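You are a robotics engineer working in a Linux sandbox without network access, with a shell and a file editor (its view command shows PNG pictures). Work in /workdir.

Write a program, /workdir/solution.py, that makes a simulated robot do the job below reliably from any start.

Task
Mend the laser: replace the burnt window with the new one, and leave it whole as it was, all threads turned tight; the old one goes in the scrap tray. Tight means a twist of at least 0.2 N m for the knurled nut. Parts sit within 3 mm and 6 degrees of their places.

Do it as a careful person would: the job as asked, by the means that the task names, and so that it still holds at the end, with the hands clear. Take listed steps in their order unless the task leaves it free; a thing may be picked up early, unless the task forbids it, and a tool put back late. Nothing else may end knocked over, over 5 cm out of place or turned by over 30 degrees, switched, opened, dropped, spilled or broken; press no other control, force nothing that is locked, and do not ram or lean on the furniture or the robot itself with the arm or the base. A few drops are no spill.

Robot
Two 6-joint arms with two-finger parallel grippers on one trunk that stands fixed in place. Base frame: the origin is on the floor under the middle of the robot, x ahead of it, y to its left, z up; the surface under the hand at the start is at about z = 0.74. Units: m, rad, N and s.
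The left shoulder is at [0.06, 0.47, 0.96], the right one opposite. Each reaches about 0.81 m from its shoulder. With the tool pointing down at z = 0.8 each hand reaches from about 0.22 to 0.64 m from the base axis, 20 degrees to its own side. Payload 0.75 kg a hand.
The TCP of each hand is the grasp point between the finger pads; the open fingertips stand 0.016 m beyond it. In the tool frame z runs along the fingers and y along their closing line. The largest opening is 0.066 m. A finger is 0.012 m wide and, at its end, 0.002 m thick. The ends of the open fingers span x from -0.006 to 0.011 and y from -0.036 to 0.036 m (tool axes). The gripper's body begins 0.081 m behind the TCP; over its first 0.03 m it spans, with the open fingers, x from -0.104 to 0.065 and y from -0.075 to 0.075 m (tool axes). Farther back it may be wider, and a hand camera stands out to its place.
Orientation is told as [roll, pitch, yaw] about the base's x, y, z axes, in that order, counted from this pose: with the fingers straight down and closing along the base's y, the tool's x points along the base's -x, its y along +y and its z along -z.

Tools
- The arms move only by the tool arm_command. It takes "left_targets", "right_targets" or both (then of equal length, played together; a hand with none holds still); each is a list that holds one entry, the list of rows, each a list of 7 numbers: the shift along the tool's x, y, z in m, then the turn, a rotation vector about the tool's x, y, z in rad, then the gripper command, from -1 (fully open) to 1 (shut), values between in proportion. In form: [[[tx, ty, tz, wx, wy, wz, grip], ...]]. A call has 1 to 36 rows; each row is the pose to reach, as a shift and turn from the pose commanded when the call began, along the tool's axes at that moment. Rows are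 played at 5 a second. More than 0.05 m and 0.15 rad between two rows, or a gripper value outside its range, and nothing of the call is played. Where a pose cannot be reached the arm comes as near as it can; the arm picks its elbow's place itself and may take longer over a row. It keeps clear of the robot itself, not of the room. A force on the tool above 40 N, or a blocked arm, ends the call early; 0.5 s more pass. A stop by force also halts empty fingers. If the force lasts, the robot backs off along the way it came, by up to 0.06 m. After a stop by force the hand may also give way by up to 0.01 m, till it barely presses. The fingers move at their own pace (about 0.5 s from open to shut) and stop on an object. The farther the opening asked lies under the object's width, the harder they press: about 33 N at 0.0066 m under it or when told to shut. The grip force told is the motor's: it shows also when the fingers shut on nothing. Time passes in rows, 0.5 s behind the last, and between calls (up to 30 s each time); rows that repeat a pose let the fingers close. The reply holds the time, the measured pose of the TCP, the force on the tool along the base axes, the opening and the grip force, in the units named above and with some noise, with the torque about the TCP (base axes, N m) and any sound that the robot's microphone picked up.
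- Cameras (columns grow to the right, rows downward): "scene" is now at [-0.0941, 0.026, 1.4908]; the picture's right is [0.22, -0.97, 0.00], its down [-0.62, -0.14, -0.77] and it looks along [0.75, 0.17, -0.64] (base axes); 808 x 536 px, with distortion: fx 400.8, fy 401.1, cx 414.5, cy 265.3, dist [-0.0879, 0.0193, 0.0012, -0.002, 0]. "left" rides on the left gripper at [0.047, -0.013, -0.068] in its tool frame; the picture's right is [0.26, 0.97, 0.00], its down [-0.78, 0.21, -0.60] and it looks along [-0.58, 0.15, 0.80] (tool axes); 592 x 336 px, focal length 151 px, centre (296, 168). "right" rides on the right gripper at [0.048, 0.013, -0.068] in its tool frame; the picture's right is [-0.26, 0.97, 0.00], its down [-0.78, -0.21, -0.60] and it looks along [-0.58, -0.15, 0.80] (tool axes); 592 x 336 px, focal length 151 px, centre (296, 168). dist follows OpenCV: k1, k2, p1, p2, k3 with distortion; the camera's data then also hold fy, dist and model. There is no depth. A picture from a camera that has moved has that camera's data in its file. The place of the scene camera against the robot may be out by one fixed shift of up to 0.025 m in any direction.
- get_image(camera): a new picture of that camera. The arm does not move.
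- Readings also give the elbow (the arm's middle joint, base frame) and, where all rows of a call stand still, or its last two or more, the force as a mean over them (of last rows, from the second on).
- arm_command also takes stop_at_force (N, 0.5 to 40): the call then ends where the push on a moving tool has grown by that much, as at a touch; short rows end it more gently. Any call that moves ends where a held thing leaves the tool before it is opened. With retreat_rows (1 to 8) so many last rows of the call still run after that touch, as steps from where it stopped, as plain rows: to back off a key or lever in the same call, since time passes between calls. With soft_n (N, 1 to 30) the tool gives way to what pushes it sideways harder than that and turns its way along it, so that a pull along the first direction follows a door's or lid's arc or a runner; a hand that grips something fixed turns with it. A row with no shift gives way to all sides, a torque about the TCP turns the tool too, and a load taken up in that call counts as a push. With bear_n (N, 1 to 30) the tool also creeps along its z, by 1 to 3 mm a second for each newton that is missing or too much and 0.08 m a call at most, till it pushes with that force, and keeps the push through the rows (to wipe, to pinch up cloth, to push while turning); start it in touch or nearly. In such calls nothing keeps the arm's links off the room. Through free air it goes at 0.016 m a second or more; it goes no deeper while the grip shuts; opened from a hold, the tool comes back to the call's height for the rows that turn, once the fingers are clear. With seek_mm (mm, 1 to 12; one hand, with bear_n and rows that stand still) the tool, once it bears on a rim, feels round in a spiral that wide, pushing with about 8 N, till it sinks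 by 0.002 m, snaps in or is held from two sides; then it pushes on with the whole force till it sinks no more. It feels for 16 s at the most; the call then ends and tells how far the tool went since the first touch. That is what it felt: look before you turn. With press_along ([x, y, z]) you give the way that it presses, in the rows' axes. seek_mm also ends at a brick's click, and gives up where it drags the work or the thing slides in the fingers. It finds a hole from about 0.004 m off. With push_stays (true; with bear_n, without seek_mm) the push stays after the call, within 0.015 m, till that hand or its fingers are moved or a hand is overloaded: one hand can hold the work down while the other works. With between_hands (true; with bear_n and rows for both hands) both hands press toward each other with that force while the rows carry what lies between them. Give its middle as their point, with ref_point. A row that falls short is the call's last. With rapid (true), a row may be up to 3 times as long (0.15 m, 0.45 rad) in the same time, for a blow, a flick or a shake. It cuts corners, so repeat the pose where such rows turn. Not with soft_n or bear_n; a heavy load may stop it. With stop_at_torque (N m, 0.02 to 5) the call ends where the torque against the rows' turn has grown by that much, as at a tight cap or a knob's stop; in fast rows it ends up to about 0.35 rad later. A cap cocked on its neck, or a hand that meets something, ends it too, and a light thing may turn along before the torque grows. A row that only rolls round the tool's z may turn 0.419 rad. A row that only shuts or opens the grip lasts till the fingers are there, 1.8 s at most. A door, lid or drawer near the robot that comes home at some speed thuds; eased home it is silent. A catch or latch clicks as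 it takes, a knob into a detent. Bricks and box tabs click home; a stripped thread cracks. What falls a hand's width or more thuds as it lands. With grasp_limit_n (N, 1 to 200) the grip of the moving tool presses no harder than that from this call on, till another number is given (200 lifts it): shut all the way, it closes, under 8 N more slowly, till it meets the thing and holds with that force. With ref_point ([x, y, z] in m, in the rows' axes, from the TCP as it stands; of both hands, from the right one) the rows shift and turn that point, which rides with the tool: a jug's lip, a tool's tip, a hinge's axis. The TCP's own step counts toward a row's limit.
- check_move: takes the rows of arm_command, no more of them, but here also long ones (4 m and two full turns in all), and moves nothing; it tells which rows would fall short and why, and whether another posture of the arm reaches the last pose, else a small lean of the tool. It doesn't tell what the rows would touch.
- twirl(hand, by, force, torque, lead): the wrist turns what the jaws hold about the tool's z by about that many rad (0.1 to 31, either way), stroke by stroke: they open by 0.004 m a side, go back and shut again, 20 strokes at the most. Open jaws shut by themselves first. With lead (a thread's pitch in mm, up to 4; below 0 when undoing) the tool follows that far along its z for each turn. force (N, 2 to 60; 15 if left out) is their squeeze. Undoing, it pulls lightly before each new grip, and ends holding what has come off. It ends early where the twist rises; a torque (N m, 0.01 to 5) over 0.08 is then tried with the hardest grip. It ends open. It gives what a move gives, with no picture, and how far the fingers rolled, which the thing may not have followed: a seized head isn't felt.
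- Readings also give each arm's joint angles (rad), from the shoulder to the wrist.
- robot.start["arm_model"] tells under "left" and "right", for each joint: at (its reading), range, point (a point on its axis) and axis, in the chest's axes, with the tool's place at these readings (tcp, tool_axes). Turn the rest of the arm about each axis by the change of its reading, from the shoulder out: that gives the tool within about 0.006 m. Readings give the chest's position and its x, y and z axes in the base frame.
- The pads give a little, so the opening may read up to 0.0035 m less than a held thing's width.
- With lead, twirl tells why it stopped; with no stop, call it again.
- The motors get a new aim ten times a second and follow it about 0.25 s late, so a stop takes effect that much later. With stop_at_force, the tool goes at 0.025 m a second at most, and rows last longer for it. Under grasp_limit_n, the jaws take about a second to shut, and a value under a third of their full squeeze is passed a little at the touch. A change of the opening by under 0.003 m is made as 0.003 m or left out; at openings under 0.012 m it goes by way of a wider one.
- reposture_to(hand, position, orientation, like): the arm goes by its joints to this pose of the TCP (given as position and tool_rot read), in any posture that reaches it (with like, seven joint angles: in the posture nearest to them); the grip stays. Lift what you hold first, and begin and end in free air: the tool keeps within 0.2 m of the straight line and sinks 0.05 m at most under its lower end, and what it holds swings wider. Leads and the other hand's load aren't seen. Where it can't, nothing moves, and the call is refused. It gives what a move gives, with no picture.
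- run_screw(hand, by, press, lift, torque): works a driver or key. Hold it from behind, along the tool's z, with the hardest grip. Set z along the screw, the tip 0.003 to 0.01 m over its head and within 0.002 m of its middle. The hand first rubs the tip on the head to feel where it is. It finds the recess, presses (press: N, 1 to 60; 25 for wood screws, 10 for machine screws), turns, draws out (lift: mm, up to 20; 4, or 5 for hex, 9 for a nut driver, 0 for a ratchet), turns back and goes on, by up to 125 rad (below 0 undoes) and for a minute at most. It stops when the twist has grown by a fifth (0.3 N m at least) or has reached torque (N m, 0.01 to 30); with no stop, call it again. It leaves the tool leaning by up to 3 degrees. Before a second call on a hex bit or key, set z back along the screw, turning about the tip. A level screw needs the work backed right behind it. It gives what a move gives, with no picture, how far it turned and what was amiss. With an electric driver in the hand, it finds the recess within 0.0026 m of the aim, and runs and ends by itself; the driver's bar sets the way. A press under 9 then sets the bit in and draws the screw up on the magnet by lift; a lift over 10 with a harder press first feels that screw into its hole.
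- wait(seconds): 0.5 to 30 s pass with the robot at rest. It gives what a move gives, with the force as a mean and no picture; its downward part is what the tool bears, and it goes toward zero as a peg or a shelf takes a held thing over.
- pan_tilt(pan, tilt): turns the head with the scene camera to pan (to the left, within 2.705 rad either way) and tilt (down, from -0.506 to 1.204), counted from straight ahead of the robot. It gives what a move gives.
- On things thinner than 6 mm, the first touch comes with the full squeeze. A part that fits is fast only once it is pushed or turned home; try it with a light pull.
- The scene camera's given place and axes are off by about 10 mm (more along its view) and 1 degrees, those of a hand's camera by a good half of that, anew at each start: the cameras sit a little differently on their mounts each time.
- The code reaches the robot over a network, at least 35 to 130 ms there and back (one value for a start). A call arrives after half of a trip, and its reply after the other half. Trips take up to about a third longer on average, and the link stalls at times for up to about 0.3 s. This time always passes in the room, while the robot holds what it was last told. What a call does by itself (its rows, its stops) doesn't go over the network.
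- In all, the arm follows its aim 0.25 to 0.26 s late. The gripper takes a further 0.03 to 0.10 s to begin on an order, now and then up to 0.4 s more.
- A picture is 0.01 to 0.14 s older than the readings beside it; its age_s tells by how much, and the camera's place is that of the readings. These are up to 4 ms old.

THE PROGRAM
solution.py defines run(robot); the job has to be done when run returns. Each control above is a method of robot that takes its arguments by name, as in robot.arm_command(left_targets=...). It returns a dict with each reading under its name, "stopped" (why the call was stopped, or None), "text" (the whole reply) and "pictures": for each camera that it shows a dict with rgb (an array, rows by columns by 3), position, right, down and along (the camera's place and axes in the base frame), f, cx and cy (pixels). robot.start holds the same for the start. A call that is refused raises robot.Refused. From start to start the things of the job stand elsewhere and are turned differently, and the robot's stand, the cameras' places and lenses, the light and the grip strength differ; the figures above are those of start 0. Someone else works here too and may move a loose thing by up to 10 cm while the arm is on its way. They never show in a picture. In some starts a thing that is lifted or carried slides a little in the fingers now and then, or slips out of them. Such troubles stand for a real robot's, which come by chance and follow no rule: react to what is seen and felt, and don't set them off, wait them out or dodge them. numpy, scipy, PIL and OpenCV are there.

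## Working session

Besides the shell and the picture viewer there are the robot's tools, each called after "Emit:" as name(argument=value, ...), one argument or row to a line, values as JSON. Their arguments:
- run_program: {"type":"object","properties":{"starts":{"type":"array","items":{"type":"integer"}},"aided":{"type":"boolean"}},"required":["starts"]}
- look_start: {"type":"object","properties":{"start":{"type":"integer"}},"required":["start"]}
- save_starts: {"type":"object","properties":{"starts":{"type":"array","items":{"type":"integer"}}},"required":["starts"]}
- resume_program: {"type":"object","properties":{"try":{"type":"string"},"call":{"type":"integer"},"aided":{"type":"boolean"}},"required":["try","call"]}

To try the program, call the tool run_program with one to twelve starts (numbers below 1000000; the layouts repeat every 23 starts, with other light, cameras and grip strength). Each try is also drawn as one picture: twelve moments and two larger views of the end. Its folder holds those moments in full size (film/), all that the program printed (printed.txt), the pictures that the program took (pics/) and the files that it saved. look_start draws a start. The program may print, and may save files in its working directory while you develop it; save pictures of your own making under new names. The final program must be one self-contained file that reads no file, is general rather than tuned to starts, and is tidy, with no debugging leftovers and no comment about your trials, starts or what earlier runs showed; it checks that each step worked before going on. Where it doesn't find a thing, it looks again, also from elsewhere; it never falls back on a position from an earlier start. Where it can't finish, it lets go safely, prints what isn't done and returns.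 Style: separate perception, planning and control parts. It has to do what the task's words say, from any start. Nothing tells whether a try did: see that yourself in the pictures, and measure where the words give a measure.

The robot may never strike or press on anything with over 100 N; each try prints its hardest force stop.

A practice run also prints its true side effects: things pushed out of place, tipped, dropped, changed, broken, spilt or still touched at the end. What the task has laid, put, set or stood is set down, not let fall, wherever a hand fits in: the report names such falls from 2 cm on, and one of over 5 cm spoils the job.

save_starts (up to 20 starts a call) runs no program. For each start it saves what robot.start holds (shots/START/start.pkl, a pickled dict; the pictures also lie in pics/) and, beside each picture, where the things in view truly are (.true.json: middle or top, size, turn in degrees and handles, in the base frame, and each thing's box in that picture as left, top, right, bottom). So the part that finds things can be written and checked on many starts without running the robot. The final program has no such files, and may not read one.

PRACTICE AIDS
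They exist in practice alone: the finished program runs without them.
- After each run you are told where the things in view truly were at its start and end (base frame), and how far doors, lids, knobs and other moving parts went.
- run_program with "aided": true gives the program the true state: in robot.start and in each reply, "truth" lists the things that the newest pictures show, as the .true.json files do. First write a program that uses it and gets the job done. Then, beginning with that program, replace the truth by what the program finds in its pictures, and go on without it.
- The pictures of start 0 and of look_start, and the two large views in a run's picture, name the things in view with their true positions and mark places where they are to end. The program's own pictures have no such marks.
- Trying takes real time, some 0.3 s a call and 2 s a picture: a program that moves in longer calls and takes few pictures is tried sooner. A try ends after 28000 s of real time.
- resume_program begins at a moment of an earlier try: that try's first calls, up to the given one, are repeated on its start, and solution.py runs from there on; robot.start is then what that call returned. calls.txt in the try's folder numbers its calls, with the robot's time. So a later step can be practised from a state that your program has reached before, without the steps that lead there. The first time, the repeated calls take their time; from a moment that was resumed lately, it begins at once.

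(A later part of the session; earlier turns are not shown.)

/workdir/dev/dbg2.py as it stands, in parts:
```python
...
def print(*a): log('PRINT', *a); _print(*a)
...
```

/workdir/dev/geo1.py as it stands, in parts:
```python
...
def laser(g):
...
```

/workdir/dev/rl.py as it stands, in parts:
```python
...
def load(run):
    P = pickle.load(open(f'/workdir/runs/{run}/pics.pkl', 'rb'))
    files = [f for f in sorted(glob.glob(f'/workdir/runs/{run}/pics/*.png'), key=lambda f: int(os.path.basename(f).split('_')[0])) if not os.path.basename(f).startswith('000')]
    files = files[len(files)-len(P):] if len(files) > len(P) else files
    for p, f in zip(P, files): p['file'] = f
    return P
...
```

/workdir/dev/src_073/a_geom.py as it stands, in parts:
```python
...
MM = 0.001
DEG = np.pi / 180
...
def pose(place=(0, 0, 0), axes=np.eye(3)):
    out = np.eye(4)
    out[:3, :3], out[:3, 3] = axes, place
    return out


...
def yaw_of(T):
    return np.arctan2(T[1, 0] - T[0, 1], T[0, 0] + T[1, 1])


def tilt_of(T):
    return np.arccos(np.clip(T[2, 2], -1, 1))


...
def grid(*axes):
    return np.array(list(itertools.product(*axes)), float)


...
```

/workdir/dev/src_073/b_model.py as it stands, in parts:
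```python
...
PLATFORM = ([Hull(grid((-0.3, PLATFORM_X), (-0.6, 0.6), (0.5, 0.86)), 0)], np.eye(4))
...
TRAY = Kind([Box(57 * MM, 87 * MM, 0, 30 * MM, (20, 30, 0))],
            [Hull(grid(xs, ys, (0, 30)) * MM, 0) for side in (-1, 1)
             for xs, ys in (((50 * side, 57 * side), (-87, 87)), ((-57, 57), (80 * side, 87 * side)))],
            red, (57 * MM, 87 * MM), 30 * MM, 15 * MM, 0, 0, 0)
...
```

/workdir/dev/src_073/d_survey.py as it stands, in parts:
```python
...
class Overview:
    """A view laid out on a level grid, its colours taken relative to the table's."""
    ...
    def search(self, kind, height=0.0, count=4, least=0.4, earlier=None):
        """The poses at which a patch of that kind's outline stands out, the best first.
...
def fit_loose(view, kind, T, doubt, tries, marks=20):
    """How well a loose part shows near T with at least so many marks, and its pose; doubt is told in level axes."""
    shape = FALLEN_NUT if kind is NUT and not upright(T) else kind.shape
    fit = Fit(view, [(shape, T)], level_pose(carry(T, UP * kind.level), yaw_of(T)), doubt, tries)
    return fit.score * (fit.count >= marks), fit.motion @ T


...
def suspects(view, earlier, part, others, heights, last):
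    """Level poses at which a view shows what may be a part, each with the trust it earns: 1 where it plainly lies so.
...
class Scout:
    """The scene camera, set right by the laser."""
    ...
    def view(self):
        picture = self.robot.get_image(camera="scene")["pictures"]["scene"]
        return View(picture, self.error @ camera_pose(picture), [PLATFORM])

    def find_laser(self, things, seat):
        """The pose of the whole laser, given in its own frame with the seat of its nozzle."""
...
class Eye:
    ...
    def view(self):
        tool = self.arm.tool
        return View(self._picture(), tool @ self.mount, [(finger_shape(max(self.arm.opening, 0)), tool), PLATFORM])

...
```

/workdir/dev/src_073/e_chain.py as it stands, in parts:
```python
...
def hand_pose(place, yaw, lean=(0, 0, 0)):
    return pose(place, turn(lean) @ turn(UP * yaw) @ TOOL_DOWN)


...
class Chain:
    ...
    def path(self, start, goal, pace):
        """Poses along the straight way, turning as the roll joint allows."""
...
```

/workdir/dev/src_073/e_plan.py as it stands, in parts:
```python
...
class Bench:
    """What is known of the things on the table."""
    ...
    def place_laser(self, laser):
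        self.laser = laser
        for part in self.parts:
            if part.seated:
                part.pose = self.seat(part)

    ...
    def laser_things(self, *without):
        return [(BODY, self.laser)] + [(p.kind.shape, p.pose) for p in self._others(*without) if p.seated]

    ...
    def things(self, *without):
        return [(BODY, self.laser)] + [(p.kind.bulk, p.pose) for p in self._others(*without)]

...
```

```bash
cd /workdir; cat dev/src/e_plan.py
```

```text
# ======================================================================
# Planning: what lies where, how to grip it and where to put it
# ======================================================================

# The tool's pose as seen from the middle of the pads' hold on a nut.
FROM_PADS = pose((0, 0, -9 * MM))
NUT_PADS = NUT.tips + FINGERTIP[2] + FROM_PADS[2, 3]
# How far a hand that is at the table may lean: with its camera underneath, and with it on top.
LEANS = (-0.93, 0.68)
# The attitudes in which a nut may be let go, the most upright first.
NUT_RELEASES = [resting(NUT, (way * tilt, 0, 0))
                for tilt, way in grid((0, 0.12, 0.22, PROPPED, np.pi / 2, 1.78, 1.98, np.pi), (1, -1))[1:-1]]


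def plate_grip(kind, way, lean=0.25, cant=0.0, along=0.0):
    """The tool's pose on a plate, gripped across; way +1 leans the wrist toward the plate's +y."""
    tips = max(kind.tips, 2.5 * MM + abs(cant) * FULL_OPENING / 2)
    return hand_pose((0, along, tips), way * np.pi / 2, (-way * lean, cant, 0)) @ pose(-FINGERTIP)


def nut_grips(P, easy):
    """Grips on a nut that lies at P, with their costs; easy is the yaw that suits the arm.

    The fingers take its head, or both ends of one that lies level. Leaning
    one way to pick a fallen nut up, and the other to set it down, turns it.
    """
    if abs(P[2, 2]) < 0.7:
        ways = [(np.arctan2(P[1, 2], P[0, 2]) + k * np.pi / 2, NUT_HEIGHT / 2 if k % 2 else NUT_PADS)
                for k in range(0, 4, 1 if abs(P[2, 2]) < 0.2 else 2)]
    else:
        ways = [(easy + swing, NUT_PADS) for swing in np.arange(-3, 3.1, 0.5)]
    for (yaw, along), lean in itertools.product(ways, np.arange(-10, 8) * 0.09):
        T = level_pose(carry(P, UP * along), yaw) @ hand_pose((0, 0, 0), 0, (0, lean, 0)) @ FROM_PADS
        T = shifted(T, UP * max(lowest(NUT, P) + 3 * MM - carry(T, FINGER[:2])[:, 2].min(), 0))
        grip = inverse(P) @ T
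        awkward = max(3 * lean, -6 * lean) + 5 * by_ends(grip) + 10 * (slant(grip) > 0.1)
        yield abs(wrap(yaw - easy)) + awkward + 10 * least_tilt(NUT, grip), grip


def plate_grips(kind, easy):
    """Grips on a plate, with their costs; easy is the way that suits the arm."""
    alongs, cants = ((0, 0.012, -0.012), [0]) if kind is NOZZLE else ((0, 0.018, -0.018, 0.034, -0.034), (0, 0.1, -0.1))
    for way, lean, cant, along in grid((1, -1), (0.25, 0.1, 0.4, 0.55, 0, -0.15, -0.3, -0.45), cants, alongs):
        cost = abs(lean - 0.25) + 5 * abs(cant) + 12 * abs(along) + 0.2 * (way != easy)
        yield cost, plate_grip(kind, way, lean, cant, along)


def approach(T, opening):
    """Points that a hand passes on the last of its way to T."""
    points = carry(T, np.vstack([finger_points(opening), PALM]))
    return np.vstack([points - back * T[:3, 2] for back in (0, 0.04, 0.08)])


def slant(grip):
    """The angle between a hand and the upright axis of the part that it grips."""
    return np.arccos(np.clip(-grip[2, 2], -1, 1))


def lean_of(T):
    """How far a hand leans about its closing line; above zero its camera is on the upper side."""
    return np.arctan2(T[2, 0], -T[2, 2])


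def by_ends(grip):
    """Whether the fingers close along a nut's axis."""
    return abs(grip[2, 1]) > 0.7


def ways_down(kind, grip):
    """The attitudes in which a hand can set a part down, the most upright first."""
    def possible(T):
        return LEANS[0] < lean_of(T) < LEANS[1] and abs(T[2, 1]) < 0.3
    return (A for A in NUT_RELEASES if possible(A @ grip)) if kind is NUT else [np.eye(4)]


def least_tilt(kind, grip):
    """How nearly upright a part can be set down once it is gripped so."""
    return min((tilt_of(A) for A in ways_down(kind, inverse(squared(inverse(grip))))), default=np.pi)


def settled(P):
    """The pose that a part takes when it is let go at P: it tips onto its base, or a nut onto its side."""
    tilt = tilt_of(P)
    rest = 0 if tilt < 0.3 else np.pi / 2 if 1.6 < tilt < 2.1 else tilt
    return pose(P[:3, 3], turn(unit(np.cross(UP, P[:3, 2])) * (rest - tilt)) @ P[:3, :3])


def squared(hold):
    """A part's pose in the tool frame once the pads have centred it, with its x along their closing line."""
    if by_ends(inverse(hold)):
        return hold
    x, z = np.array([0, np.copysign(1, hold[1, 0]), 0]), unit(hold[:3, 2] * (1, 0, 1))
    return pose(hold[:3, 3] * (1, 0, 1), np.c_[x, np.cross(z, x), z])


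def eased(kind, grip):
    """The grip on a part when it is set down: the table swings back a plate that hangs steeply between the pads."""
    excess = 0 if kind is NUT else lean_of(grip) - np.clip(lean_of(grip), -0.5, 0.58)
    return grip @ pose(FINGERTIP) @ pose(axes=turn((0, -excess, 0))) @ pose(-FINGERTIP)


def stroke_pose(arm, place, way):
    """The tool's pose on a nut whose underside is at place, ready for a half turn; way +1 is clockwise.

    Where the arm cannot hold the hand upright, it leans about the pads.
    """
    pads = place + UP * NUT_PADS
    yaw = way * np.pi / 2 - arm.chain.sign * arm.chain.bearing(hand_pose(pads, 0))
    T = hand_pose(pads, yaw) @ FROM_PADS
    for _ in range(3):
        T = pose(pads, arm.as_true(arm.chain.within_reach(arm.as_read(T), 0.597))[:3, :3]) @ FROM_PADS
    return T


class Part:
    """A thing that can be moved.

    pose is where it was last seen and seat its place on the laser; without is a
    view of the scene from a time when it was surely not on the table. tried
    holds the tool's poses in the attempts to get at it since it was last held,
    and fell tells whether it left the hand by accident then.
    """

    def __init__(self, name, kind, seat=(0, 0, 0), seated=False, clean=False):
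        self.name, self.kind, self.seat, self.seated, self.clean = name, kind, pose(seat), seated, clean
        self.pose, self.without, self.tried, self.fell, self.half_turns = None, None, [], False, 0
        self.half = np.max([hull.corners[:, :2] for hull in kind.bulk], axis=(0, 1))
        self.underside = grid(np.linspace(-1, 1, 4) * self.half[0], np.linspace(-1, 1, 9) * self.half[1], [0])


class Bench:
    """What is known of the things on the table."""

    # Where the body of a gripper may be: off the robot, the walls, the leaflet and the table.
    AIRSPACE = np.array([(0.185, -0.545, TABLE_Z + 0.016), (0.66, 0.545, 2)])
    # How much wider than a part the fingers open, and how far they keep from other things.
    ROOMY, CRAMPED = (16 * MM, 8 * MM), (9 * MM, 1.5 * MM)
    CLOSE, PRESS_OPENING, PINCH_OPENING = 18 * MM, 62 * MM, 39 * MM

    def __init__(self):
        self.tray = Part("scrap tray", TRAY)
        self.new = Part("new window", WINDOW, (0, 0, BODY_TOP), clean=True)
        self.burnt = Part("burnt window", WINDOW, (0, 0, BODY_TOP), seated=True)
        self.block = Part("air jet block", BLOCK, (0, 0, 93 * MM), seated=True)
        self.nozzle = Part("nozzle", NOZZLE, (0, 0, 107.8 * MM), seated=True)
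        self.nuts = [Part("left nut", NUT, (0, STUD_Y, 115 * MM), seated=True),
                     Part("right nut", NUT, (0, -STUD_Y, 115 * MM), seated=True)]
        self.parts = [self.tray, self.new, self.burnt, self.block, self.nozzle, *self.nuts]
        self.bare = None
        self.place_laser(np.eye(4))

    def place_laser(self, laser):
        self.laser = laser
        for part in self.parts:
            if part.seated:
                part.pose = self.seat(part)

    def seat(self, part):
        return self.laser @ part.seat

    def seat_for(self, part, grip, arm):
        """The seat of a plate, turned end for end if the wrist would else lie on the far side."""
        return min((self.seat(part), self.seat(part) @ HALF_TURN), key=lambda P: arm.chain.stretch(P @ grip))

    @property
    def top(self):
        return TABLE_Z + (LASER_TOP if self.nozzle.seated else STUD_TOP)

    @property
    def plates(self):
        """The plates that are on the studs."""
        return [part for part in self.parts if part.seated and part.kind is not NUT]

    @property
    def stack(self):
        """The height of the uppermost face of the laser."""
        return max([BODY_TOP] + [part.seat[2, 3] + thickness(part.kind) for part in self.plates])

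    def _others(self, *parts):
        return [part for part in self.parts if part.pose is not None and part not in parts]

    def loose(self, *without):
        return [part for part in self._others(*without) if not part.seated]

    def laser_things(self, *without):
        return [(BODY, self.laser)] + [(p.kind.shape, p.pose) for p in self._others(*without) if p.seated]

    def buried(self):
        """The plates that lie under another one."""
        return sorted(self.plates, key=lambda plate: plate.seat[2, 3])[:-1]

    def things(self, *without):
        return [(BODY, self.laser)] + [(p.kind.bulk, p.pose) for p in self._others(*without)]

    def solids(self, *without):
        return [(BODY_BULK, self.laser)] + [(p.kind.bulk, p.pose) for p in self._others(*without)]

    def flats(self, part):
        """What a part may come to lie on: half the outline, the height and the pose of each."""
        plates = [plate for plate in self.loose(part, self.tray, *self.nuts) if upright(plate.pose)]
        return [(BASE_HALF, BASE_TOP, self.laser)] + [(p.kind.half, thickness(p.kind), p.pose) for p in plates]

    def is_taken(self, part, T):
        """Whether another part is known to be where a part at T would have its middle."""
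        middle = carry(T, [UP * part.kind.level])
        return any(clearance([(other.kind.bulk, other.pose)], middle) < 0 for other in self._others(part))

    def supported(self, T):
        """A measured pose, set right onto the top of the laser if it lies about there."""
        rise = TABLE_Z + self.stack - T[2, 3]
        return shifted(T, UP * rise) if apart(T, self.laser) < 0.05 and tilt_of(T) < 0.1 and abs(rise) < 6 * MM else T

    def in_tray(self, part):
        return part.pose is not None and lies_over(part.pose[:3, 3], (0.04, 0.06), self.tray.pose)

    def on_table(self, part):
        return part.pose is not None and lowest(part.kind, part.pose) < TABLE_Z + 0.04

    def hand_fits(self, arm, part, T, opening, margin):
        """Whether a hand can come to T along its own axis, touching nothing but the part."""
        palm, (low, high) = carry(T, PALM), self.AIRSPACE
        too_close = carry(arm.as_read(T), PALM)[:, 0].min() < low[0]
        if too_close or (palm[:, 1:] < low[1:]).any() or (palm > high - margin).any():
            return False
        return arm.reaches(T, stretch=0.588) and clearance(self.solids(part), approach(T, opening)) > margin

    def neighbours(self, part, points):
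        """The other loose things that come close to some points."""
        return [other for other in self.loose(part) if clearance([(other.kind.bulk, other.pose)], points) < self.CLOSE]

    def beside(self, part):
        """The other loose parts that may be in the way of a hand at a part, the nearest first."""
        outline = carry(part.pose, part.underside + UP * part.kind.level)
        gaps = {other: clearance([(other.kind.bulk, other.pose)], outline) for other in self.loose(part, self.tray)}
        return sorted((other for other in gaps if gaps[other] < 0.05), key=gaps.get)

    def opening(self, arm, part, P, grip, fits=(ROOMY, CRAMPED)):
        """How far the fingers open for a grip on a part that lies at P; None where they have no room."""
        T, floor = P @ grip, min(TABLE_Z, lowest(part.kind, P))
        for slack, margin in fits:
            opening = part.kind.width + slack
            if carry(T, finger_points(opening))[:, 2].min() > floor and self.hand_fits(arm, part, T, opening, margin):
                return opening
        return None

    def in_sight(self, part, P, T):
        """Whether a hand at T has a free sight of a part at P."""
        return not hidden(self.things(part), carry(T, LENS), carry(P, [UP * part.kind.level])).any()

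    def grips(self, arm, part, P, suits):
        """The tool's possible poses in the frame of a part at P, the easiest first; none that has failed twice."""
        sign, kind = arm.chain.sign, part.kind
        options = nut_grips(P, sign * np.pi / 2) if kind is NUT else plate_grips(kind, sign * np.sign(P[1, 1]))

        def failures(T):
            return sum(apart(T, other) < 0.02 and T[:3, 0] @ other[:3, 0] > 0.85 for other in part.tried)
        options = [grip for _, grip in sorted(options, key=lambda option: option[0])
                   if suits(part, grip) and failures(P @ grip) < 2]
        for fit, grip in itertools.product((self.ROOMY, self.CRAMPED), options):
            if self.opening(arm, part, P, grip, [fit]):
                if fit is self.CRAMPED or self.in_sight(part, P, backed(P @ grip, 0.08)):
                    yield grip

    def hovers(self, arm, part, P, heights):
        """Poses from which a hand's camera has a free sight of a place, the nearest first."""
        target, inward = P[:3, 3] + UP * 0.012, unit(np.cross(UP, arm.chain.shoulder - P[:3, 3]))
        off_platform, off_wall = np.array([(0, 0.35, 0), (np.copysign(0.35, P[1, 3]), 0, 0)])
        leans = (np.zeros(3), 0.3 * inward, 0.6 * inward, off_platform, off_platform + 0.3 * inward, off_wall)
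        for height, swing in grid(heights, (0, -1.1, 1.1, -2.2, 2.2, 3.1)):
            for lean in leans:
                T = backed(hand_pose(target, arm.chain.sign * (np.pi / 2 + swing), lean), height)
                if self.in_sight(part, P, T) and self.hand_fits(arm, part, T, FULL_OPENING, 0.015):
                    yield T
                    break

    def _sweeps(self, arm, part, T, shift):
        way = (shifted(T, share * shift) for share in (0, 0.5, 1))
        return all(self.hand_fits(arm, part, stage, self.PRESS_OPENING, 4 * MM) for stage in way)

    def topples(self, arm, part):
        """Ways to push a plate that stands on its edge over onto its base: the tool's pose and its shift."""
        P, corners = part.pose, carry(part.pose, part.kind.shape[0].corners)
        crest, baseward = corners[np.argsort(corners[:, 2])[4:]].mean(axis=0), -unit(P[:3, 2] * (1, 1, 0))
        flat = carry(level_pose((*crest[:2], TABLE_Z + 5 * MM), yaw_of(P)), part.underside)
        ways = [baseward] if part.kind is NOZZLE else [baseward, -baseward]
        others = self.solids(part) + swollen([PLATFORM], 0.04)
        for way in sorted(ways, key=lambda way: -clearance(others, flat + 0.03 * way)):
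            behind = level_pose(crest - 0.028 * way - 0.016 * UP, yaw_of(P))
            for lean, cant, yaw in grid((0, 0.25, -0.25, 0.5, -0.5), (0, 0.2, -0.2), (0, np.pi)):
                T = behind @ hand_pose((0, 0, 0), yaw, (cant, lean, 0)) @ pose(-FINGERTIP)
                if self._sweeps(arm, part, T, 0.055 * way):
                    yield T, 0.055 * way

    def drags(self, arm, part):
        """Ways to draw a plate aside with the fingertips on its top: the tool's pose and its shift, shortest first."""
        P, others, rim = part.pose, self.solids(part), carry(part.pose, part.underside)
        rim[:, 2] = np.maximum(rim[:, 2], TABLE_Z) + 5 * MM
        least = min(clearance(others, rim), 3 * MM) - 1.5 * MM
        presses = [P @ hand_pose((0, 0, thickness(part.kind)), yaw, (0, lean, 0)) @ pose(-FINGERTIP)
                   for lean, yaw in grid((0, 0.3, -0.3, 0.5, -0.5), (0, np.pi))]
        presses = [T for T in presses if self.hand_fits(arm, part, T, self.PRESS_OPENING, 4 * MM)]
        for length, angle in grid((0.04, 0.07, 0.1, 0.14), yaw_of(P) + np.arange(12) * np.pi / 6) if presses else ():
            shift = length * np.array([np.cos(angle), np.sin(angle), 0])
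            swept = np.vstack([rim + share * shift for share in np.linspace(0.1, 1, 10)])
            if clearance(others, swept) > least and swept[:, 0].min() > min(rim[:, 0].min(), 0.2) - MM:
                yield from itertools.islice(((T, shift) for T in presses if self._sweeps(arm, part, T, shift)), 1)

    def pinches(self, arm, nut):
        """Grips that take a nut anyhow, for where the fingers cannot take it squarely; the roomiest first."""
        middle = pose((*carry(nut.pose, UP * 16 * MM)[:2], lowest(NUT, nut.pose) + 5 * MM))
        for margin, lean, yaw in grid((6 * MM, 1.5 * MM), (0, 0.3, -0.3, 0.55, -0.55), np.arange(18) * np.pi / 9):
            T = middle @ hand_pose((0, 0, 0), yaw) @ pose(axes=turn((0, lean, 0))) @ pose(-FINGERTIP)
            if self.hand_fits(arm, nut, T, self.PINCH_OPENING, margin):
                yield inverse(nut.pose) @ T

    @staticmethod
    def suits_laser(part, grip):
        """Whether a part that is held so can be put on the studs."""
        if part.kind is NUT:
            return slant(grip) < 0.1
        return 0.15 < lean_of(grip) < 0.47 and abs(grip[2, 1]) < 0.08 and abs(grip[1, 3]) < 0.018

    def _room(self, part, reserved):
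        """For each cell of an Overview, how far the bare table reaches around it."""
        free = self.bare.copy()
        for half, T in [(BASE_HALF, self.laser)] + [(p.half, p.pose) for p in self._others(part)] + reserved:
            free &= (abs((Overview.CELLS - T[:2, 3]) @ T[:2, :2]) > half).any(axis=2)
        return cv2.distanceTransform(free.astype(np.uint8), cv2.DIST_L2, 5) * Overview.STEP

    def spots(self, arm, part, grip, reserved, shared=False, attitude=np.eye(4)):
        """Poses on the bare table at which an arm can put a part down in an attitude, the best first.

        Shared ones lie between the arms. The others keep to the arm's own side,
        to leave the middle free.
        """
        room = self._room(part, reserved)
        places = grid(np.arange(0.27, 0.585, 0.01), np.arange(-0.45, 0.455, 0.01))
        own, other = (np.linalg.norm(places * (1, side) - arm.chain.shoulder[:2], axis=1) for side in (1, -1))
        cost = 4 * np.maximum(own - 0.5, 0) + 4 * np.maximum(0.34 - own, 0)
        cost += 4 * np.maximum(0.3 - places[:, 0], 0) + 2 * np.maximum(places[:, 0] - self.laser[0, 3] - 0.01, 0)
        if shared:
            cost += 3 * np.maximum(other - 0.5, 0)
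        else:
            cost += np.maximum(0.66 - other, 0) + 0.3 * np.linalg.norm(places - self.laser[:2, 3], axis=1)
        easy = arm.chain.sign * np.pi / 2 - heading(attitude @ grip)[0]
        options = []
        for swing in np.arange(-3, 5) * np.pi / 4:
            covered = places[:, None] + (part.underside @ turn(UP * (easy + swing)).T)[:, :2]
            least = room[tuple(np.round((covered - Overview.CORNER) / Overview.STEP).astype(int).T)].min(axis=0)
            total = cost + 0.12 * abs(swing) - 6 * np.minimum(least, 0.042)
            usable = (least > 0.022) & (own < (0.53 if part.kind is NOZZLE else 0.62))
            options += [(total[i], i, easy + swing) for i in np.flatnonzero(usable)]
        options.sort()
        for _, i, yaw in options[:300] + options[300::11]:
            spot = level_pose((*places[i], TABLE_Z), yaw) @ attitude
            if self.hand_fits(arm, part, spot @ grip, part.kind.width + self.ROOMY[0], self.ROOMY[1]):
                yield spot
```

```bash
cd /workdir; cat > /tmp/r495.py <<'E'
exec(open('/workdir/dev/rl.py').read())
run='073_start495'
def P(n,c): 
    f=f'/workdir/runs/{run}/pics/{n:03d}_{c}.png'
    return dict(json.load(open(f[:-3]+'json')),rgb=np.array(Image.open(f).convert('RGB')))
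class R:
    Refused=KeyError
    def get_image(s,camera): return dict(pictures={camera:s.p})
    def pan_tilt(s,**k): pass
r=R(); b=Bench(); sc=Scout(r)
r.p=P(8,'scene'); b.place_laser(sc.find_laser(b.laser_things(), b.nozzle.seat)); print(b.laser[:3,3])
for n in (63,365,366,468):
    r.p=P(n,'scene'); v=sc.view()
    ov=Overview(v)
    for g in ov.search(TRAY,0,least=0.2):
        s,T=fit_loose(v,TRAY,g,[0.03,0.04,0.08,6*MM,6*MM,3*MM],6)
        print(n,'guess',g[:3,3],yaw_of(g)/DEG,'score',s,T[:3,3],yaw_of(T)/DEG,tilt_of(T))
    print([ (g[:3,3],t) for g,t in suspects(sc.view(),None,b.tray,b.things(b.tray),(0,),b.laser)])
E
python3 /tmp/r495.py; python3 - <<'E'
from PIL import Image
ims=[Image.open(f'/workdir/runs/073_start495/pics/{n}_scene.png') for n in ('365','468')]
W=Image.new('RGB',(808*2,536))
for i,m in enumerate(ims): W.paste(m,(808*i,0))
W.save('/tmp/a.png')
E
sed -n 355,470p runs/073_start495/calls.txt | cut -c1-100 | grep -v arm_command
```

```text
[ 0.46 -0.    0.74]
63 guess [0.46 0.27 0.74] 0.0 score 0.634279986418042 [0.46 0.27 0.74] -1.2233117052182128 0.04784865919799972
[(array([0.46, 0.27, 0.74]), 1.0)]
365 guess [0.46 0.27 0.74] 0.0 score 0.6851959703126973 [0.46 0.27 0.74] 0.2976298886392243 0.03758429077051163
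[(array([0.46, 0.27, 0.74]), 1.0)]
366 guess [0.46 0.27 0.74] 0.0 score 0.6046136048284533 [0.46 0.27 0.74] -1.4374302347211478 0.05761980233593615
[(array([0.46, 0.27, 0.74]), 1.0)]
468 guess [0.46 0.27 0.74] 0.0 score 0.6822392095887244 [0.46 0.27 0.74] 0.35721971171753747 0.039062142309274336
[(array([0.46, 0.27, 0.74]), 1.0)]
356 637.5 s get_image
361 649.4 s get_image
363 652.6 s get_image
369 660.0 s get_image
377 674.2 s get_image
379 675.5 s get_image
382 679.9 s get_image
393 690.9 s get_image
400 705.0 s get_image
408 720.3 s get_image
410 722.3 s get_image
415 732.8 s get_image
421 745.8 s get_image
422 747.0 s get_image
423 748.1 s get_image
426 750.2 s get_image
427 751.4 s get_image
428 752.6 s get_image
431 754.7 s get_image
432 755.9 s get_image
433 757.1 s get_image
436 759.2 s get_image
437 760.5 s get_image
438 761.6 s get_image
441 763.8 s get_image
442 765.0 s get_image
443 766.1 s get_image
```

View /tmp/a.png

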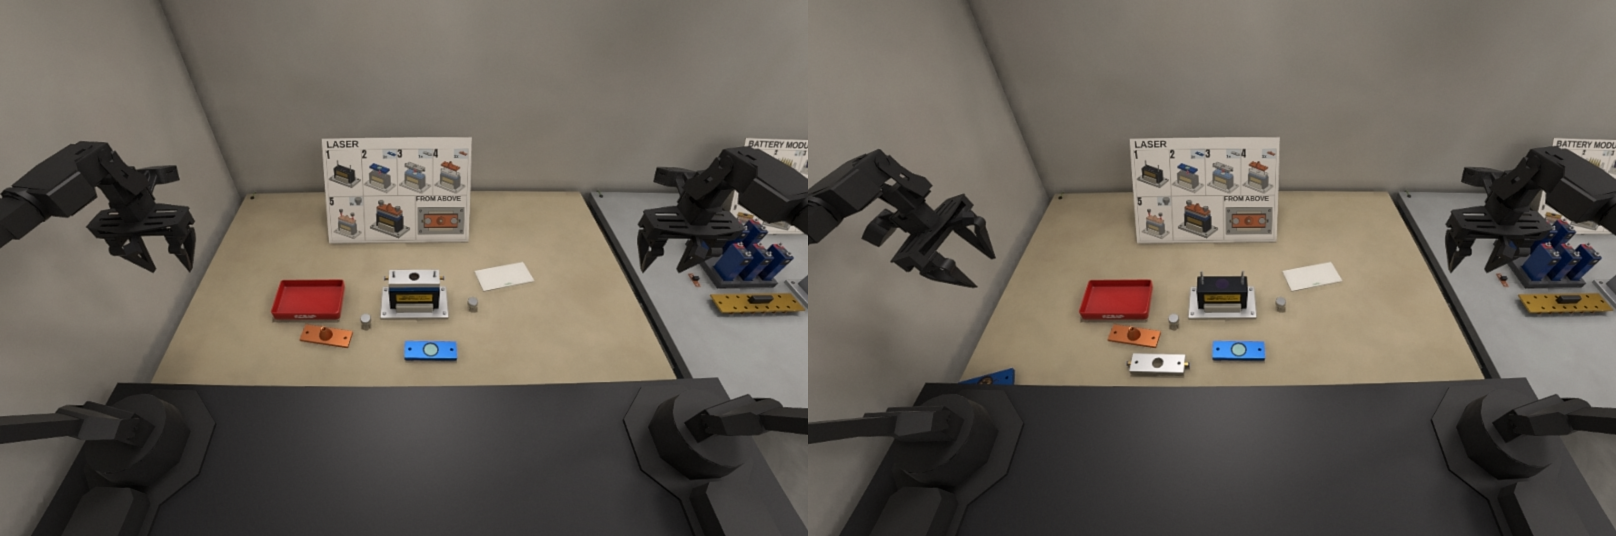

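```bash
cd /workdir; cat /tmp/sheet.py; ls runs/073_start495/pics | grep png | awk -F_ '$1>=368' | tr '\n' ' '; python3 /tmp/sheet.py 073_start495 400 468 /tmp/a.png; sed -n 385,425p runs/073_start495/calls.txt | cut -c1-160
```

```text
import glob,os,json,sys
import numpy as np
from PIL import Image, ImageDraw
run,lo,hi=sys.argv[1],int(sys.argv[2]),int(sys.argv[3]); out=sys.argv[4]
fs=sorted(glob.glob(f'runs/{run}/pics/*.png'),key=lambda f:int(os.path.basename(f).split('_')[0]))
sel=[f for f in fs if lo<=int(os.path.basename(f).split('_')[0])<=hi and 'scene' not in f]
print([os.path.basename(f)[:-4] for f in fs if lo<=int(os.path.basename(f).split('_')[0])<=hi])
ims=[]
for f in sel[:20]:
    j=json.load(open(f[:-3]+'json')); print(os.path.basename(f), np.round(np.array(j['position'])*1000), j['along'])
    im=Image.open(f).convert('RGB').crop((116,30,476,300))
    ImageDraw.Draw(im).text((3,3),os.path.basename(f),fill=(255,255,0)); ims.append(im)
W=Image.new('RGB',(360*4,270*((len(ims)+3)//4)))
for k,i in enumerate(ims): W.paste(i,(360*(k%4),270*(k//4)))
W.save(out)
368_scene.png 372_left.png 375_left.png 379_left.png 385_left.png 394_left.png 400_left.png 406_left.png 408_left.png 414_left.png 422_left.png 424_left.png 427_left.png 439_left.png 446_left.png 455_left.png 457_left.png 462_left.png 468_scene.png 469_scene.png 470_scene.png 473_scene.png 474_scene.png 475_scene.png 478_scene.png 479_scene.png 480_scene.png 483_scene.png 484_scene.png 485_scene.png 488_scene.png 489_scene.png 490_scene.png ['400_left', '406_left', '408_left', '414_left', '422_left', '424_left', '427_left', '439_left', '446_left', '455_left', '457_left', '462_left', '468_scene']
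400_left.png [285. 157. 883.] [-0.1845, 0.3125, -0.9318]
406_left.png [457. -10. 991.] [-0.1882, 0.3249, -0.9268]
408_left.png [457.  -8. 942.] [-0.1832, 0.3128, -0.932]
414_left.png [458.  -7. 922.] [-0.1787, 0.3109, -0.9335]
422_left.png [458.  -6. 996.] [-0.1847, 0.3056, -0.934]
424_left.png [458.  -6. 996.] [-0.1841, 0.3051, -0.9343]
427_left.png [457.  -6. 945.] [-0.1741, 0.3018, -0.9373]
439_left.png [458.  -7. 924.] [-0.1736, 0.303, -0.937]
446_left.png [459.  -6. 984.] [-0.182, 0.3018, -0.9358]
455_left.png [464. 160. 905.] [-0.1654, 0.2985, -0.94]
457_left.png [483. 161. 905.] [-0.1699, 0.3037, -0.9375]
462_left.png [428. 160. 904.] [-0.165, 0.3012, -0.9391]
385 684.5 s arm_command
386 685.3 s arm_command
387 686.1 s arm_command
388 686.8 s arm_command
389 687.6 s arm_command
390 688.4 s arm_command
391 689.1 s arm_command
392 690.8 s arm_command
393 690.9 s get_image
394 693.5 s arm_command
395 695.5 s arm_command
396 698.1 s arm_command
397 701.0 s arm_command
398 702.9 s arm_command
399 704.9 s arm_command
400 705.0 s get_image
401 705.8 s arm_command
402 708.4 s arm_command
403 710.2 s arm_command
404 712.8 s arm_command
405 714.5 s arm_command
406 717.5 s arm_command
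407 720.3 s arm_command
408 720.3 s get_image
409 722.3 s arm_command
410 722.3 s get_image
411 725.0 s arm_command
412 727.8 s arm_command
413 730.0 s arm_command
414 732.7 s arm_command
415 732.8 s get_image
416 735.7 s arm_command
417 738.5 s arm_command
418 743.5 s arm_command
419 744.8 s arm_command
420 745.8 s arm_command
421 745.8 s get_image
422 747.0 s get_image
423 748.1 s get_image
424 749.2 s arm_command
425 750.1 s arm_command
```

View /tmp/a.png

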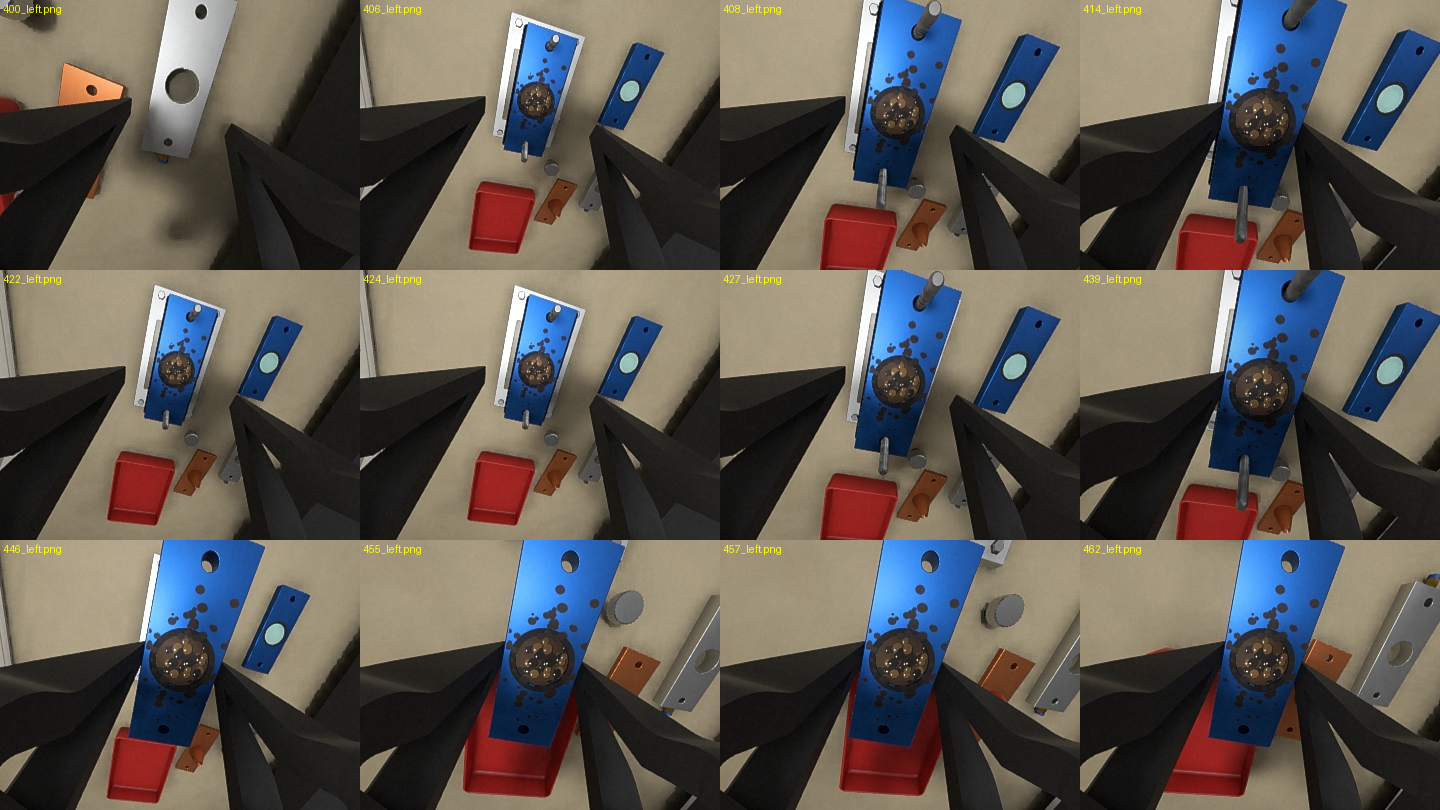

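```bash
cd /workdir; cat >> /tmp/r495.py <<'E'
print('---- with screens')
for n in (343,345,348,352,354): print(n, np.round(np.array(P(n,'left')['position'])*1000))
r.p=P(365,'scene')
b.nozzle.seated=False
for nut,p in zip(b.nuts,((0.39,0.135),(0.44,-0.15))): nut.seated=False; nut.pose=pose((*p,0.74))
b.new.pose=pose((0.32,-0.04,0.74))
for x,y,z in grid((0.3,0.35,0.4),(0.15,0.2,0.25),(0.85,0.92)):
    b.nozzle.pose=hand_pose((x,y,z),np.pi/2,(-0.25,0,0))
    S=suspects(sc.view(),None,b.tray,b.things(b.tray,b.tray),(0,),b.laser)
    print((x,y,z),[(g[:2,3],t) for g,t in S])
E
sed -i 's/^for n in (63,365,366,468):/for n in ():/' /tmp/r495.py; python3 /tmp/r495.py; cat dev/src/c_view.py | sed -n 1,90p
```

```text
[ 0.46 -0.    0.74]
---- with screens
343 [ 457.   -7. 1016.]
345 [458.  -7. 967.]
348 [458.  -8. 947.]
352 [459.  -9. 967.]
354 [460.  -9. 979.]
(np.float64(0.3), np.float64(0.15), np.float64(0.85)) [(array([0.46, 0.27]), 1.0)]
(np.float64(0.3), np.float64(0.15), np.float64(0.92)) [(array([0.46, 0.27]), 1.0)]
(np.float64(0.3), np.float64(0.2), np.float64(0.85)) [(array([0.46, 0.27]), 1.0)]
(np.float64(0.3), np.float64(0.2), np.float64(0.92)) [(array([0.46, 0.27]), 1.0)]
(np.float64(0.3), np.float64(0.25), np.float64(0.85)) [(array([0.46, 0.27]), 1.0)]
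(np.float64(0.3), np.float64(0.25), np.float64(0.92)) [(array([0.46, 0.27]), 1.0)]
(np.float64(0.35), np.float64(0.15), np.float64(0.85)) [(array([0.46, 0.27]), 1.0)]
(np.float64(0.35), np.float64(0.15), np.float64(0.92)) [(array([0.46, 0.27]), 1.0)]
(np.float64(0.35), np.float64(0.2), np.float64(0.85)) [(array([0.46, 0.27]), 1.0)]
(np.float64(0.35), np.float64(0.2), np.float64(0.92)) [(array([0.46, 0.27]), 1.0)]
(np.float64(0.35), np.float64(0.25), np.float64(0.85)) [(array([0.46, 0.27]), 1.0)]
(np.float64(0.35), np.float64(0.25), np.float64(0.92)) [(array([0.46, 0.27]), 1.0)]
(np.float64(0.4), np.float64(0.15), np.float64(0.85)) [(array([0.46, 0.27]), 1.0)]
(np.float64(0.4), np.float64(0.15), np.float64(0.92)) [(array([0.46, 0.27]), 1.0)]
(np.float64(0.4), np.float64(0.2), np.float64(0.85)) [(array([0.46, 0.27]), 1.0)]
(np.float64(0.4), np.float64(0.2), np.float64(0.92)) [(array([0.46, 0.27]), 1.0)]
(np.float64(0.4), np.float64(0.25), np.float64(0.85)) [(array([0.46, 0.27]), 1.0)]
(np.float64(0.4), np.float64(0.25), np.float64(0.92)) [(array([0.46, 0.27]), 1.0)]
# ======================================================================
# Perception: fitting shapes to the edges in a picture
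# ======================================================================

def camera_pose(picture):
    return pose(picture["position"], nearest_turn(np.array([picture["right"], picture["down"], picture["along"]]).T))


class View:
    """One picture, the pose of its camera and the things known to block its sight."""

    def __init__(self, picture, camera, screens=()):
        self.rgb = np.asarray(picture["rgb"])
        self.camera, self.screens = camera, list(screens)
        self.focal = np.array([picture["f"], picture.get("fy", picture["f"])], float)
        self.centre = np.array([picture["cx"], picture["cy"]]) - 0.5
        self.warp = np.array(picture.get("dist", np.zeros(5)), float)
        self.size = np.array(self.rgb.shape[1::-1])
        level = max(np.percentile(self.rgb[::4, ::4].mean(axis=2), 80), 30.0)
        light = self.rgb.astype(np.float32) / np.float32(level)
        r, _, b = cv2.split(cv2.GaussianBlur(light, (0, 0), 1.0))
        # Edges are looked for in the three colours and in the hue, which parts steel from shadow.
        hue = 1.5 * (b - r) / (b + r + 0.25)
        self.tone = np.dstack([cv2.GaussianBlur(np.sqrt(0.6 * light + 0.01), (0, 0), 0.6), hue])
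        self._ridges = None

    def correct(self, motion):
        """Moves the camera, and the screens that ride with it."""
        self.camera = motion @ self.camera
        self.screens = [(shape, motion @ T) for shape, T in self.screens]

    def pixels(self, points):
        """Where points of the camera frame show."""
        flat = points[..., :2] / np.maximum(points[..., 2:], 1e-4)
        if self.warp.any():
            k1, k2, p1, p2, k3 = self.warp
            x, y = np.clip(flat[..., 0], -3, 3), np.clip(flat[..., 1], -3, 3)
            r2 = x * x + y * y
            swell = 1 + r2 * (k1 + r2 * (k2 + r2 * k3))
            flat = np.stack([x * swell + 2 * p1 * x * y + p2 * (r2 + 2 * x * x),
                             y * swell + p1 * (r2 + 2 * y * y) + 2 * p2 * x * y], -1)
        return flat * self.focal + self.centre

    def project(self, points):
        return self.pixels(carry(inverse(self.camera), points))

    def normals(self, points, tangents):
        run = self.pixels(points + 1e-5 * tangents) - self.pixels(points)
        run /= np.linalg.norm(run, axis=-1, keepdims=True) + 1e-15
        return np.stack([-run[..., 1], run[..., 0]], -1)

    def shows(self, points, screens=()):
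        """Which points are in the picture and behind nothing."""
        local = carry(inverse(self.camera), points)
        at = self.pixels(local)
        clear = (local[:, 2] > 0.01) & (at > 3).all(axis=1) & (at < self.size - 4).all(axis=1)
        clear[clear] = ~hidden(self.screens + list(screens), self.camera[:3, 3], points[clear])
        return clear

    def marks(self, things):
        """The edge points of (shape, pose) pairs that can be seen, with their tangents."""
        points, tangents = [], []
        for shape, T in things:
            eye = carry(inverse(T), self.camera[:3, 3])
            for edge in (edge for solid in shape for edge in solid.marks(eye)):
                points.append(carry(T, edge[0]))
                tangents.append(edge[1] @ T[:3, :3].T)
        points, tangents = np.vstack(points), np.vstack(tangents)
        clear = self.shows(points, things)
        return points[clear], tangents[clear]

    def edges_across(self, at, normals, reach, rising=False):
        """Offsets and strengths of the edges along each normal; rising keeps dark-to-light ones."""
        steps = np.arange(-reach - 0.5, reach + 0.6, 0.5)
        along = np.c_[-normals[:, 1], normals[:, 0]]
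        profile = 0
        for side in (-1, 0, 1):
            line = (at[:, None] + steps[:, None] * normals[:, None] + side * along[:, None]).astype(np.float32)
            profile = profile + cv2.remap(self.tone, line[..., 0], line[..., 1], cv2.INTER_LINEAR,
                                          borderMode=cv2.BORDER_REPLICATE)
        slope = (profile[:, 2:] - profile[:, :-2]) / 3
        slope = slope[..., :3].mean(axis=2) if rising else np.linalg.norm(slope, axis=2)
        before, peak, after = slope[:, :-2], slope[:, 1:-1], slope[:, 2:]
        found = (peak > before) & (peak >= after) & (peak > 0.015)
        offset = steps[2:-2] + 0.25 * (before - after) / np.minimum(before - 2 * peak + after, -1e-9)
        return np.where(found, offset, 1e3), np.where(found, np.minimum(peak / 0.06, 1), 0)

    def ridges(self):
        """Blurred edge strength for eight directions of the normal."""
        if self._ridges is None:
```

```bash
cd /workdir; ls shots/495 shots/495/pics; python3 - <<'E'
import json,glob
for f in glob.glob('/workdir/shots/495/pics/*scene*.true.json'): 
    for t in json.load(open(f)): print(t if not isinstance(t,dict) else {k:t[k] for k in t if k!='box'})
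E
python3 - <<'E'
from PIL import Image
ims=[Image.open(f'/workdir/runs/073_start495/pics/{n}_scene.png').crop((180,200,600,400)) for n in ('063','106','205','336','365','366','367','368')]
W=Image.new('RGB',(420*4,400))
for i,m in enumerate(ims): W.paste(m,(420*(i%4),200*(i//4)))
W.save('/tmp/a.png')
E
grep -n "get_image" runs/073_start495/calls.txt | sed -n 60,140p | tr '\n' ';'
```

```text
shots/495:
pics
start.pkl

shots/495/pics:
000_left.json
000_left.png
000_left.true.json
000_right.json
000_right.png
000_right.true.json
000_scene.json
000_scene.png
000_scene.true.json
time_s
things
428:428 752.6 s get_image;431:431 754.7 s get_image;432:432 755.9 s get_image;433:433 757.1 s get_image;436:436 759.2 s get_image;437:437 760.5 s get_image;438:438 761.6 s get_image;441:441 763.8 s get_image;442:442 765.0 s get_image;443:443 766.1 s get_image;
```

View /tmp/a.png

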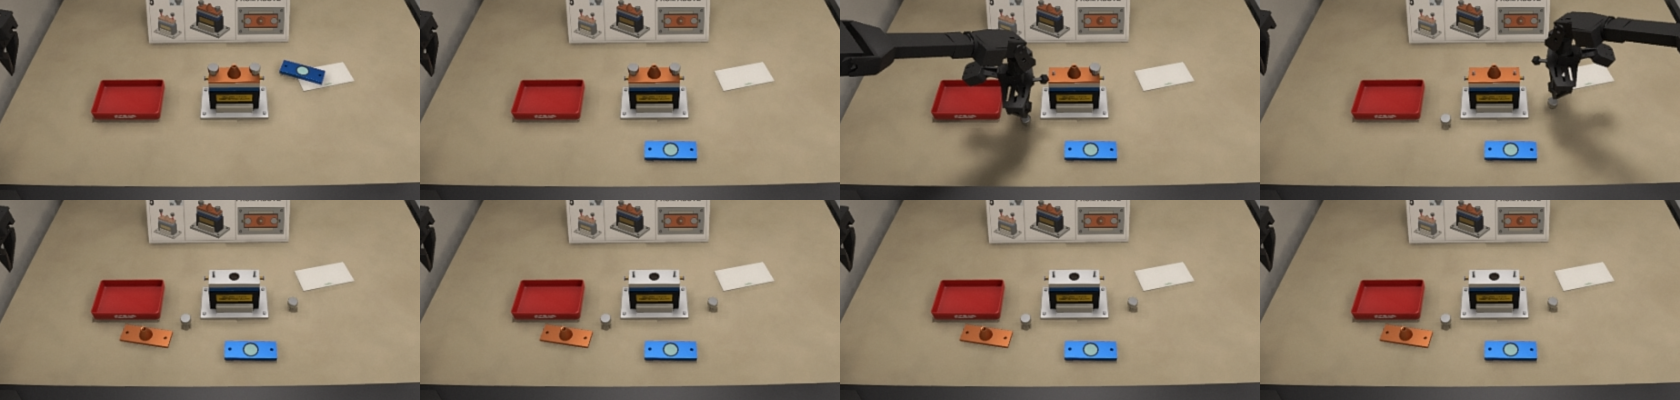

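```bash
cd /workdir; python3 - <<'E'
import glob,os,json,numpy as np
for run in ('070_start472','073_start494','073_start493'):
    fs=sorted(glob.glob(f'runs/{run}/pics/*_left.json'),key=lambda f:int(os.path.basename(f).split('_')[0]))
    print(run)
    for f in fs:
        j=json.load(open(f)); p=np.array(j['position'])*1000
        if p[0]>430 and p[1]>100 and p[2]<930: print(' ',os.path.basename(f),np.round(p),j['along'])
E
python3 - <<'E'
import json
for t in json.load(open('/workdir/shots/495/pics/000_scene.true.json'))['things']: print({k:t[k] for k in t if k!='box'})
E
```

```text
070_start472
  421_left.json [470. 263. 907.] [-0.1505, 0.3181, -0.936]
  423_left.json [468. 265. 879.] [-0.1696, 0.3122, -0.9348]
  429_left.json [464. 278. 888.] [-0.1834, 0.3087, -0.9333]
073_start494
  448_left.json [476. 272. 903.] [-0.2157, 0.2982, -0.9298]
  450_left.json [476. 267. 876.] [-0.2432, 0.2894, -0.9258]
  456_left.json [472. 279. 885.] [-0.2462, 0.2896, -0.9249]
073_start493
  411_left.json [463. 261. 901.] [-0.1209, 0.3696, -0.9213]
  413_left.json [460. 259. 872.] [-0.1313, 0.3729, -0.9185]
  419_left.json [458. 272. 881.] [-0.1479, 0.3594, -0.9214]
{'name': 'new window', 'centre': [0.542, -0.178, 0.75], 'size': [0.12, 0.044, 0.013], 'yaw': -111.0, 'tilt': 0, 'foot_top_z': [0.744, 0.757]}
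{'name': 'air jet block', 'centre': [0.443, 0.01, 0.84], 'size': [0.142, 0.044, 0.014], 'yaw': -90.0, 'tilt': 0, 'foot_top_z': [0.833, 0.847]}
{'name': 'copper nozzle', 'centre': [0.443, 0.01, 0.865], 'size': [0.12, 0.044, 0.036], 'yaw': -90.0, 'tilt': 0, 'foot_top_z': [0.847, 0.883]}
{'name': 'knurled nut', 'centre': [0.443, 0.058, 0.868], 'size': [0.026, 0.026, 0.026], 'yaw': -90.0, 'tilt': 0, 'foot_top_z': [0.855, 0.881]}
{'name': 'knurled nut', 'centre': [0.443, -0.038, 0.868], 'size': [0.026, 0.026, 0.026], 'yaw': -90.0, 'tilt': 0, 'foot_top_z': [0.855, 0.881]}
{'name': 'burnt window', 'centre': [0.443, 0.01, 0.826], 'size': [0.12, 0.044, 0.013], 'yaw': -90.0, 'tilt': 0, 'foot_top_z': [0.82, 0.833]}
{'name': 'scrap tray', 'top': [0.448, 0.28, 0.744], 'size': [0.16, 0.1], 'yaw': -90.0}
{'name': 'scrap tray', 'centre': [0.448, 0.28, 0.755], 'size': [0.17, 0.11, 0.03], 'yaw': -90.0, 'tilt': 0, 'foot_top_z': [0.74, 0.77]}
{'name': 'clean pad', 'centre': [0.533, -0.239, 0.742], 'size': [0.15, 0.074, 0.004], 'yaw': -77.0, 'tilt': 0, 'foot_top_z': [0.74, 0.744]}
```

```bash
cd /workdir; sed -i '/^for x,y,z in grid/,$d' /tmp/r495.py; cat >> /tmp/r495.py <<'E'
v0=sc.view()
for x,y,z in grid((0.27,0.32,0.37,0.42),(0.1,0.16,0.22,0.28),(0.8,0.88,0.94)):
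    b.nozzle.pose=hand_pose((x,y,z),np.pi/2,(-0.25,0,0))
    v0.screens=[PLATFORM]
    S=suspects(v0,None,b.tray,b.things(b.tray,b.tray),(0,),b.laser)
    if len(S)!=1 or abs(S[0][0][1,3]-0.27)>0.008 or S[0][1]<1: print((x,y,z),[(g[:2,3],t) for g,t in S])
E
time python3 /tmp/r495.py; grep -n "" runs/073_start495/calls.txt | sed -n 315,335p; python3 - <<'E'
import json
for n in ('354','372'):
    print(json.load(open(f'/workdir/runs/073_start495/pics/{n}_left.json')))
E
```

```text
[ 0.46 -0.    0.74]
---- with screens
343 [ 457.   -7. 1016.]
345 [458.  -7. 967.]
348 [458.  -8. 947.]
352 [459.  -9. 967.]
354 [460.  -9. 979.]
315:315 562.3 s arm_command
316:316 564.9 s arm_command
317:317 566.6 s arm_command
318:318 570.1 s arm_command
319:319 571.5 s arm_command
320:320 572.6 s arm_command
321:321 577.2 s arm_command
322:322 577.3 s get_image
323:323 578.6 s get_image
324:324 579.9 s get_image
325:325 580.1 s get_image
326:326 581.1 s arm_command
327:327 585.4 s arm_command
328:328 588.2 s arm_command
329:329 588.3 s get_image
330:330 591.2 s arm_command
331:331 592.0 s arm_command
332:332 592.0 s get_image
333:333 595.0 s arm_command
334:334 595.8 s arm_command
335:335 597.4 s arm_command
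{'position': [0.4598, -0.0089, 0.9788], 'right': [-0.9608, -0.258, 0.1019], 'down': [-0.2049, 0.9075, 0.3669], 'along': [-0.1872, 0.3316, -0.9247], 'f': 150.8, 'cx': 296.0, 'cy': 168.0, 'age_s': 0.049}
{'position': [0.4568, -0.0083, 1.0071], 'right': [-0.9581, -0.2704, 0.0942], 'down': [-0.2224, 0.9099, 0.3504], 'along': [-0.1805, 0.3147, -0.9319], 'f': 150.8, 'cx': 296.0, 'cy': 168.0, 'age_s': 0.038}
real	0m46.314s
user	1m6.682s
sys	0m0.117s
```

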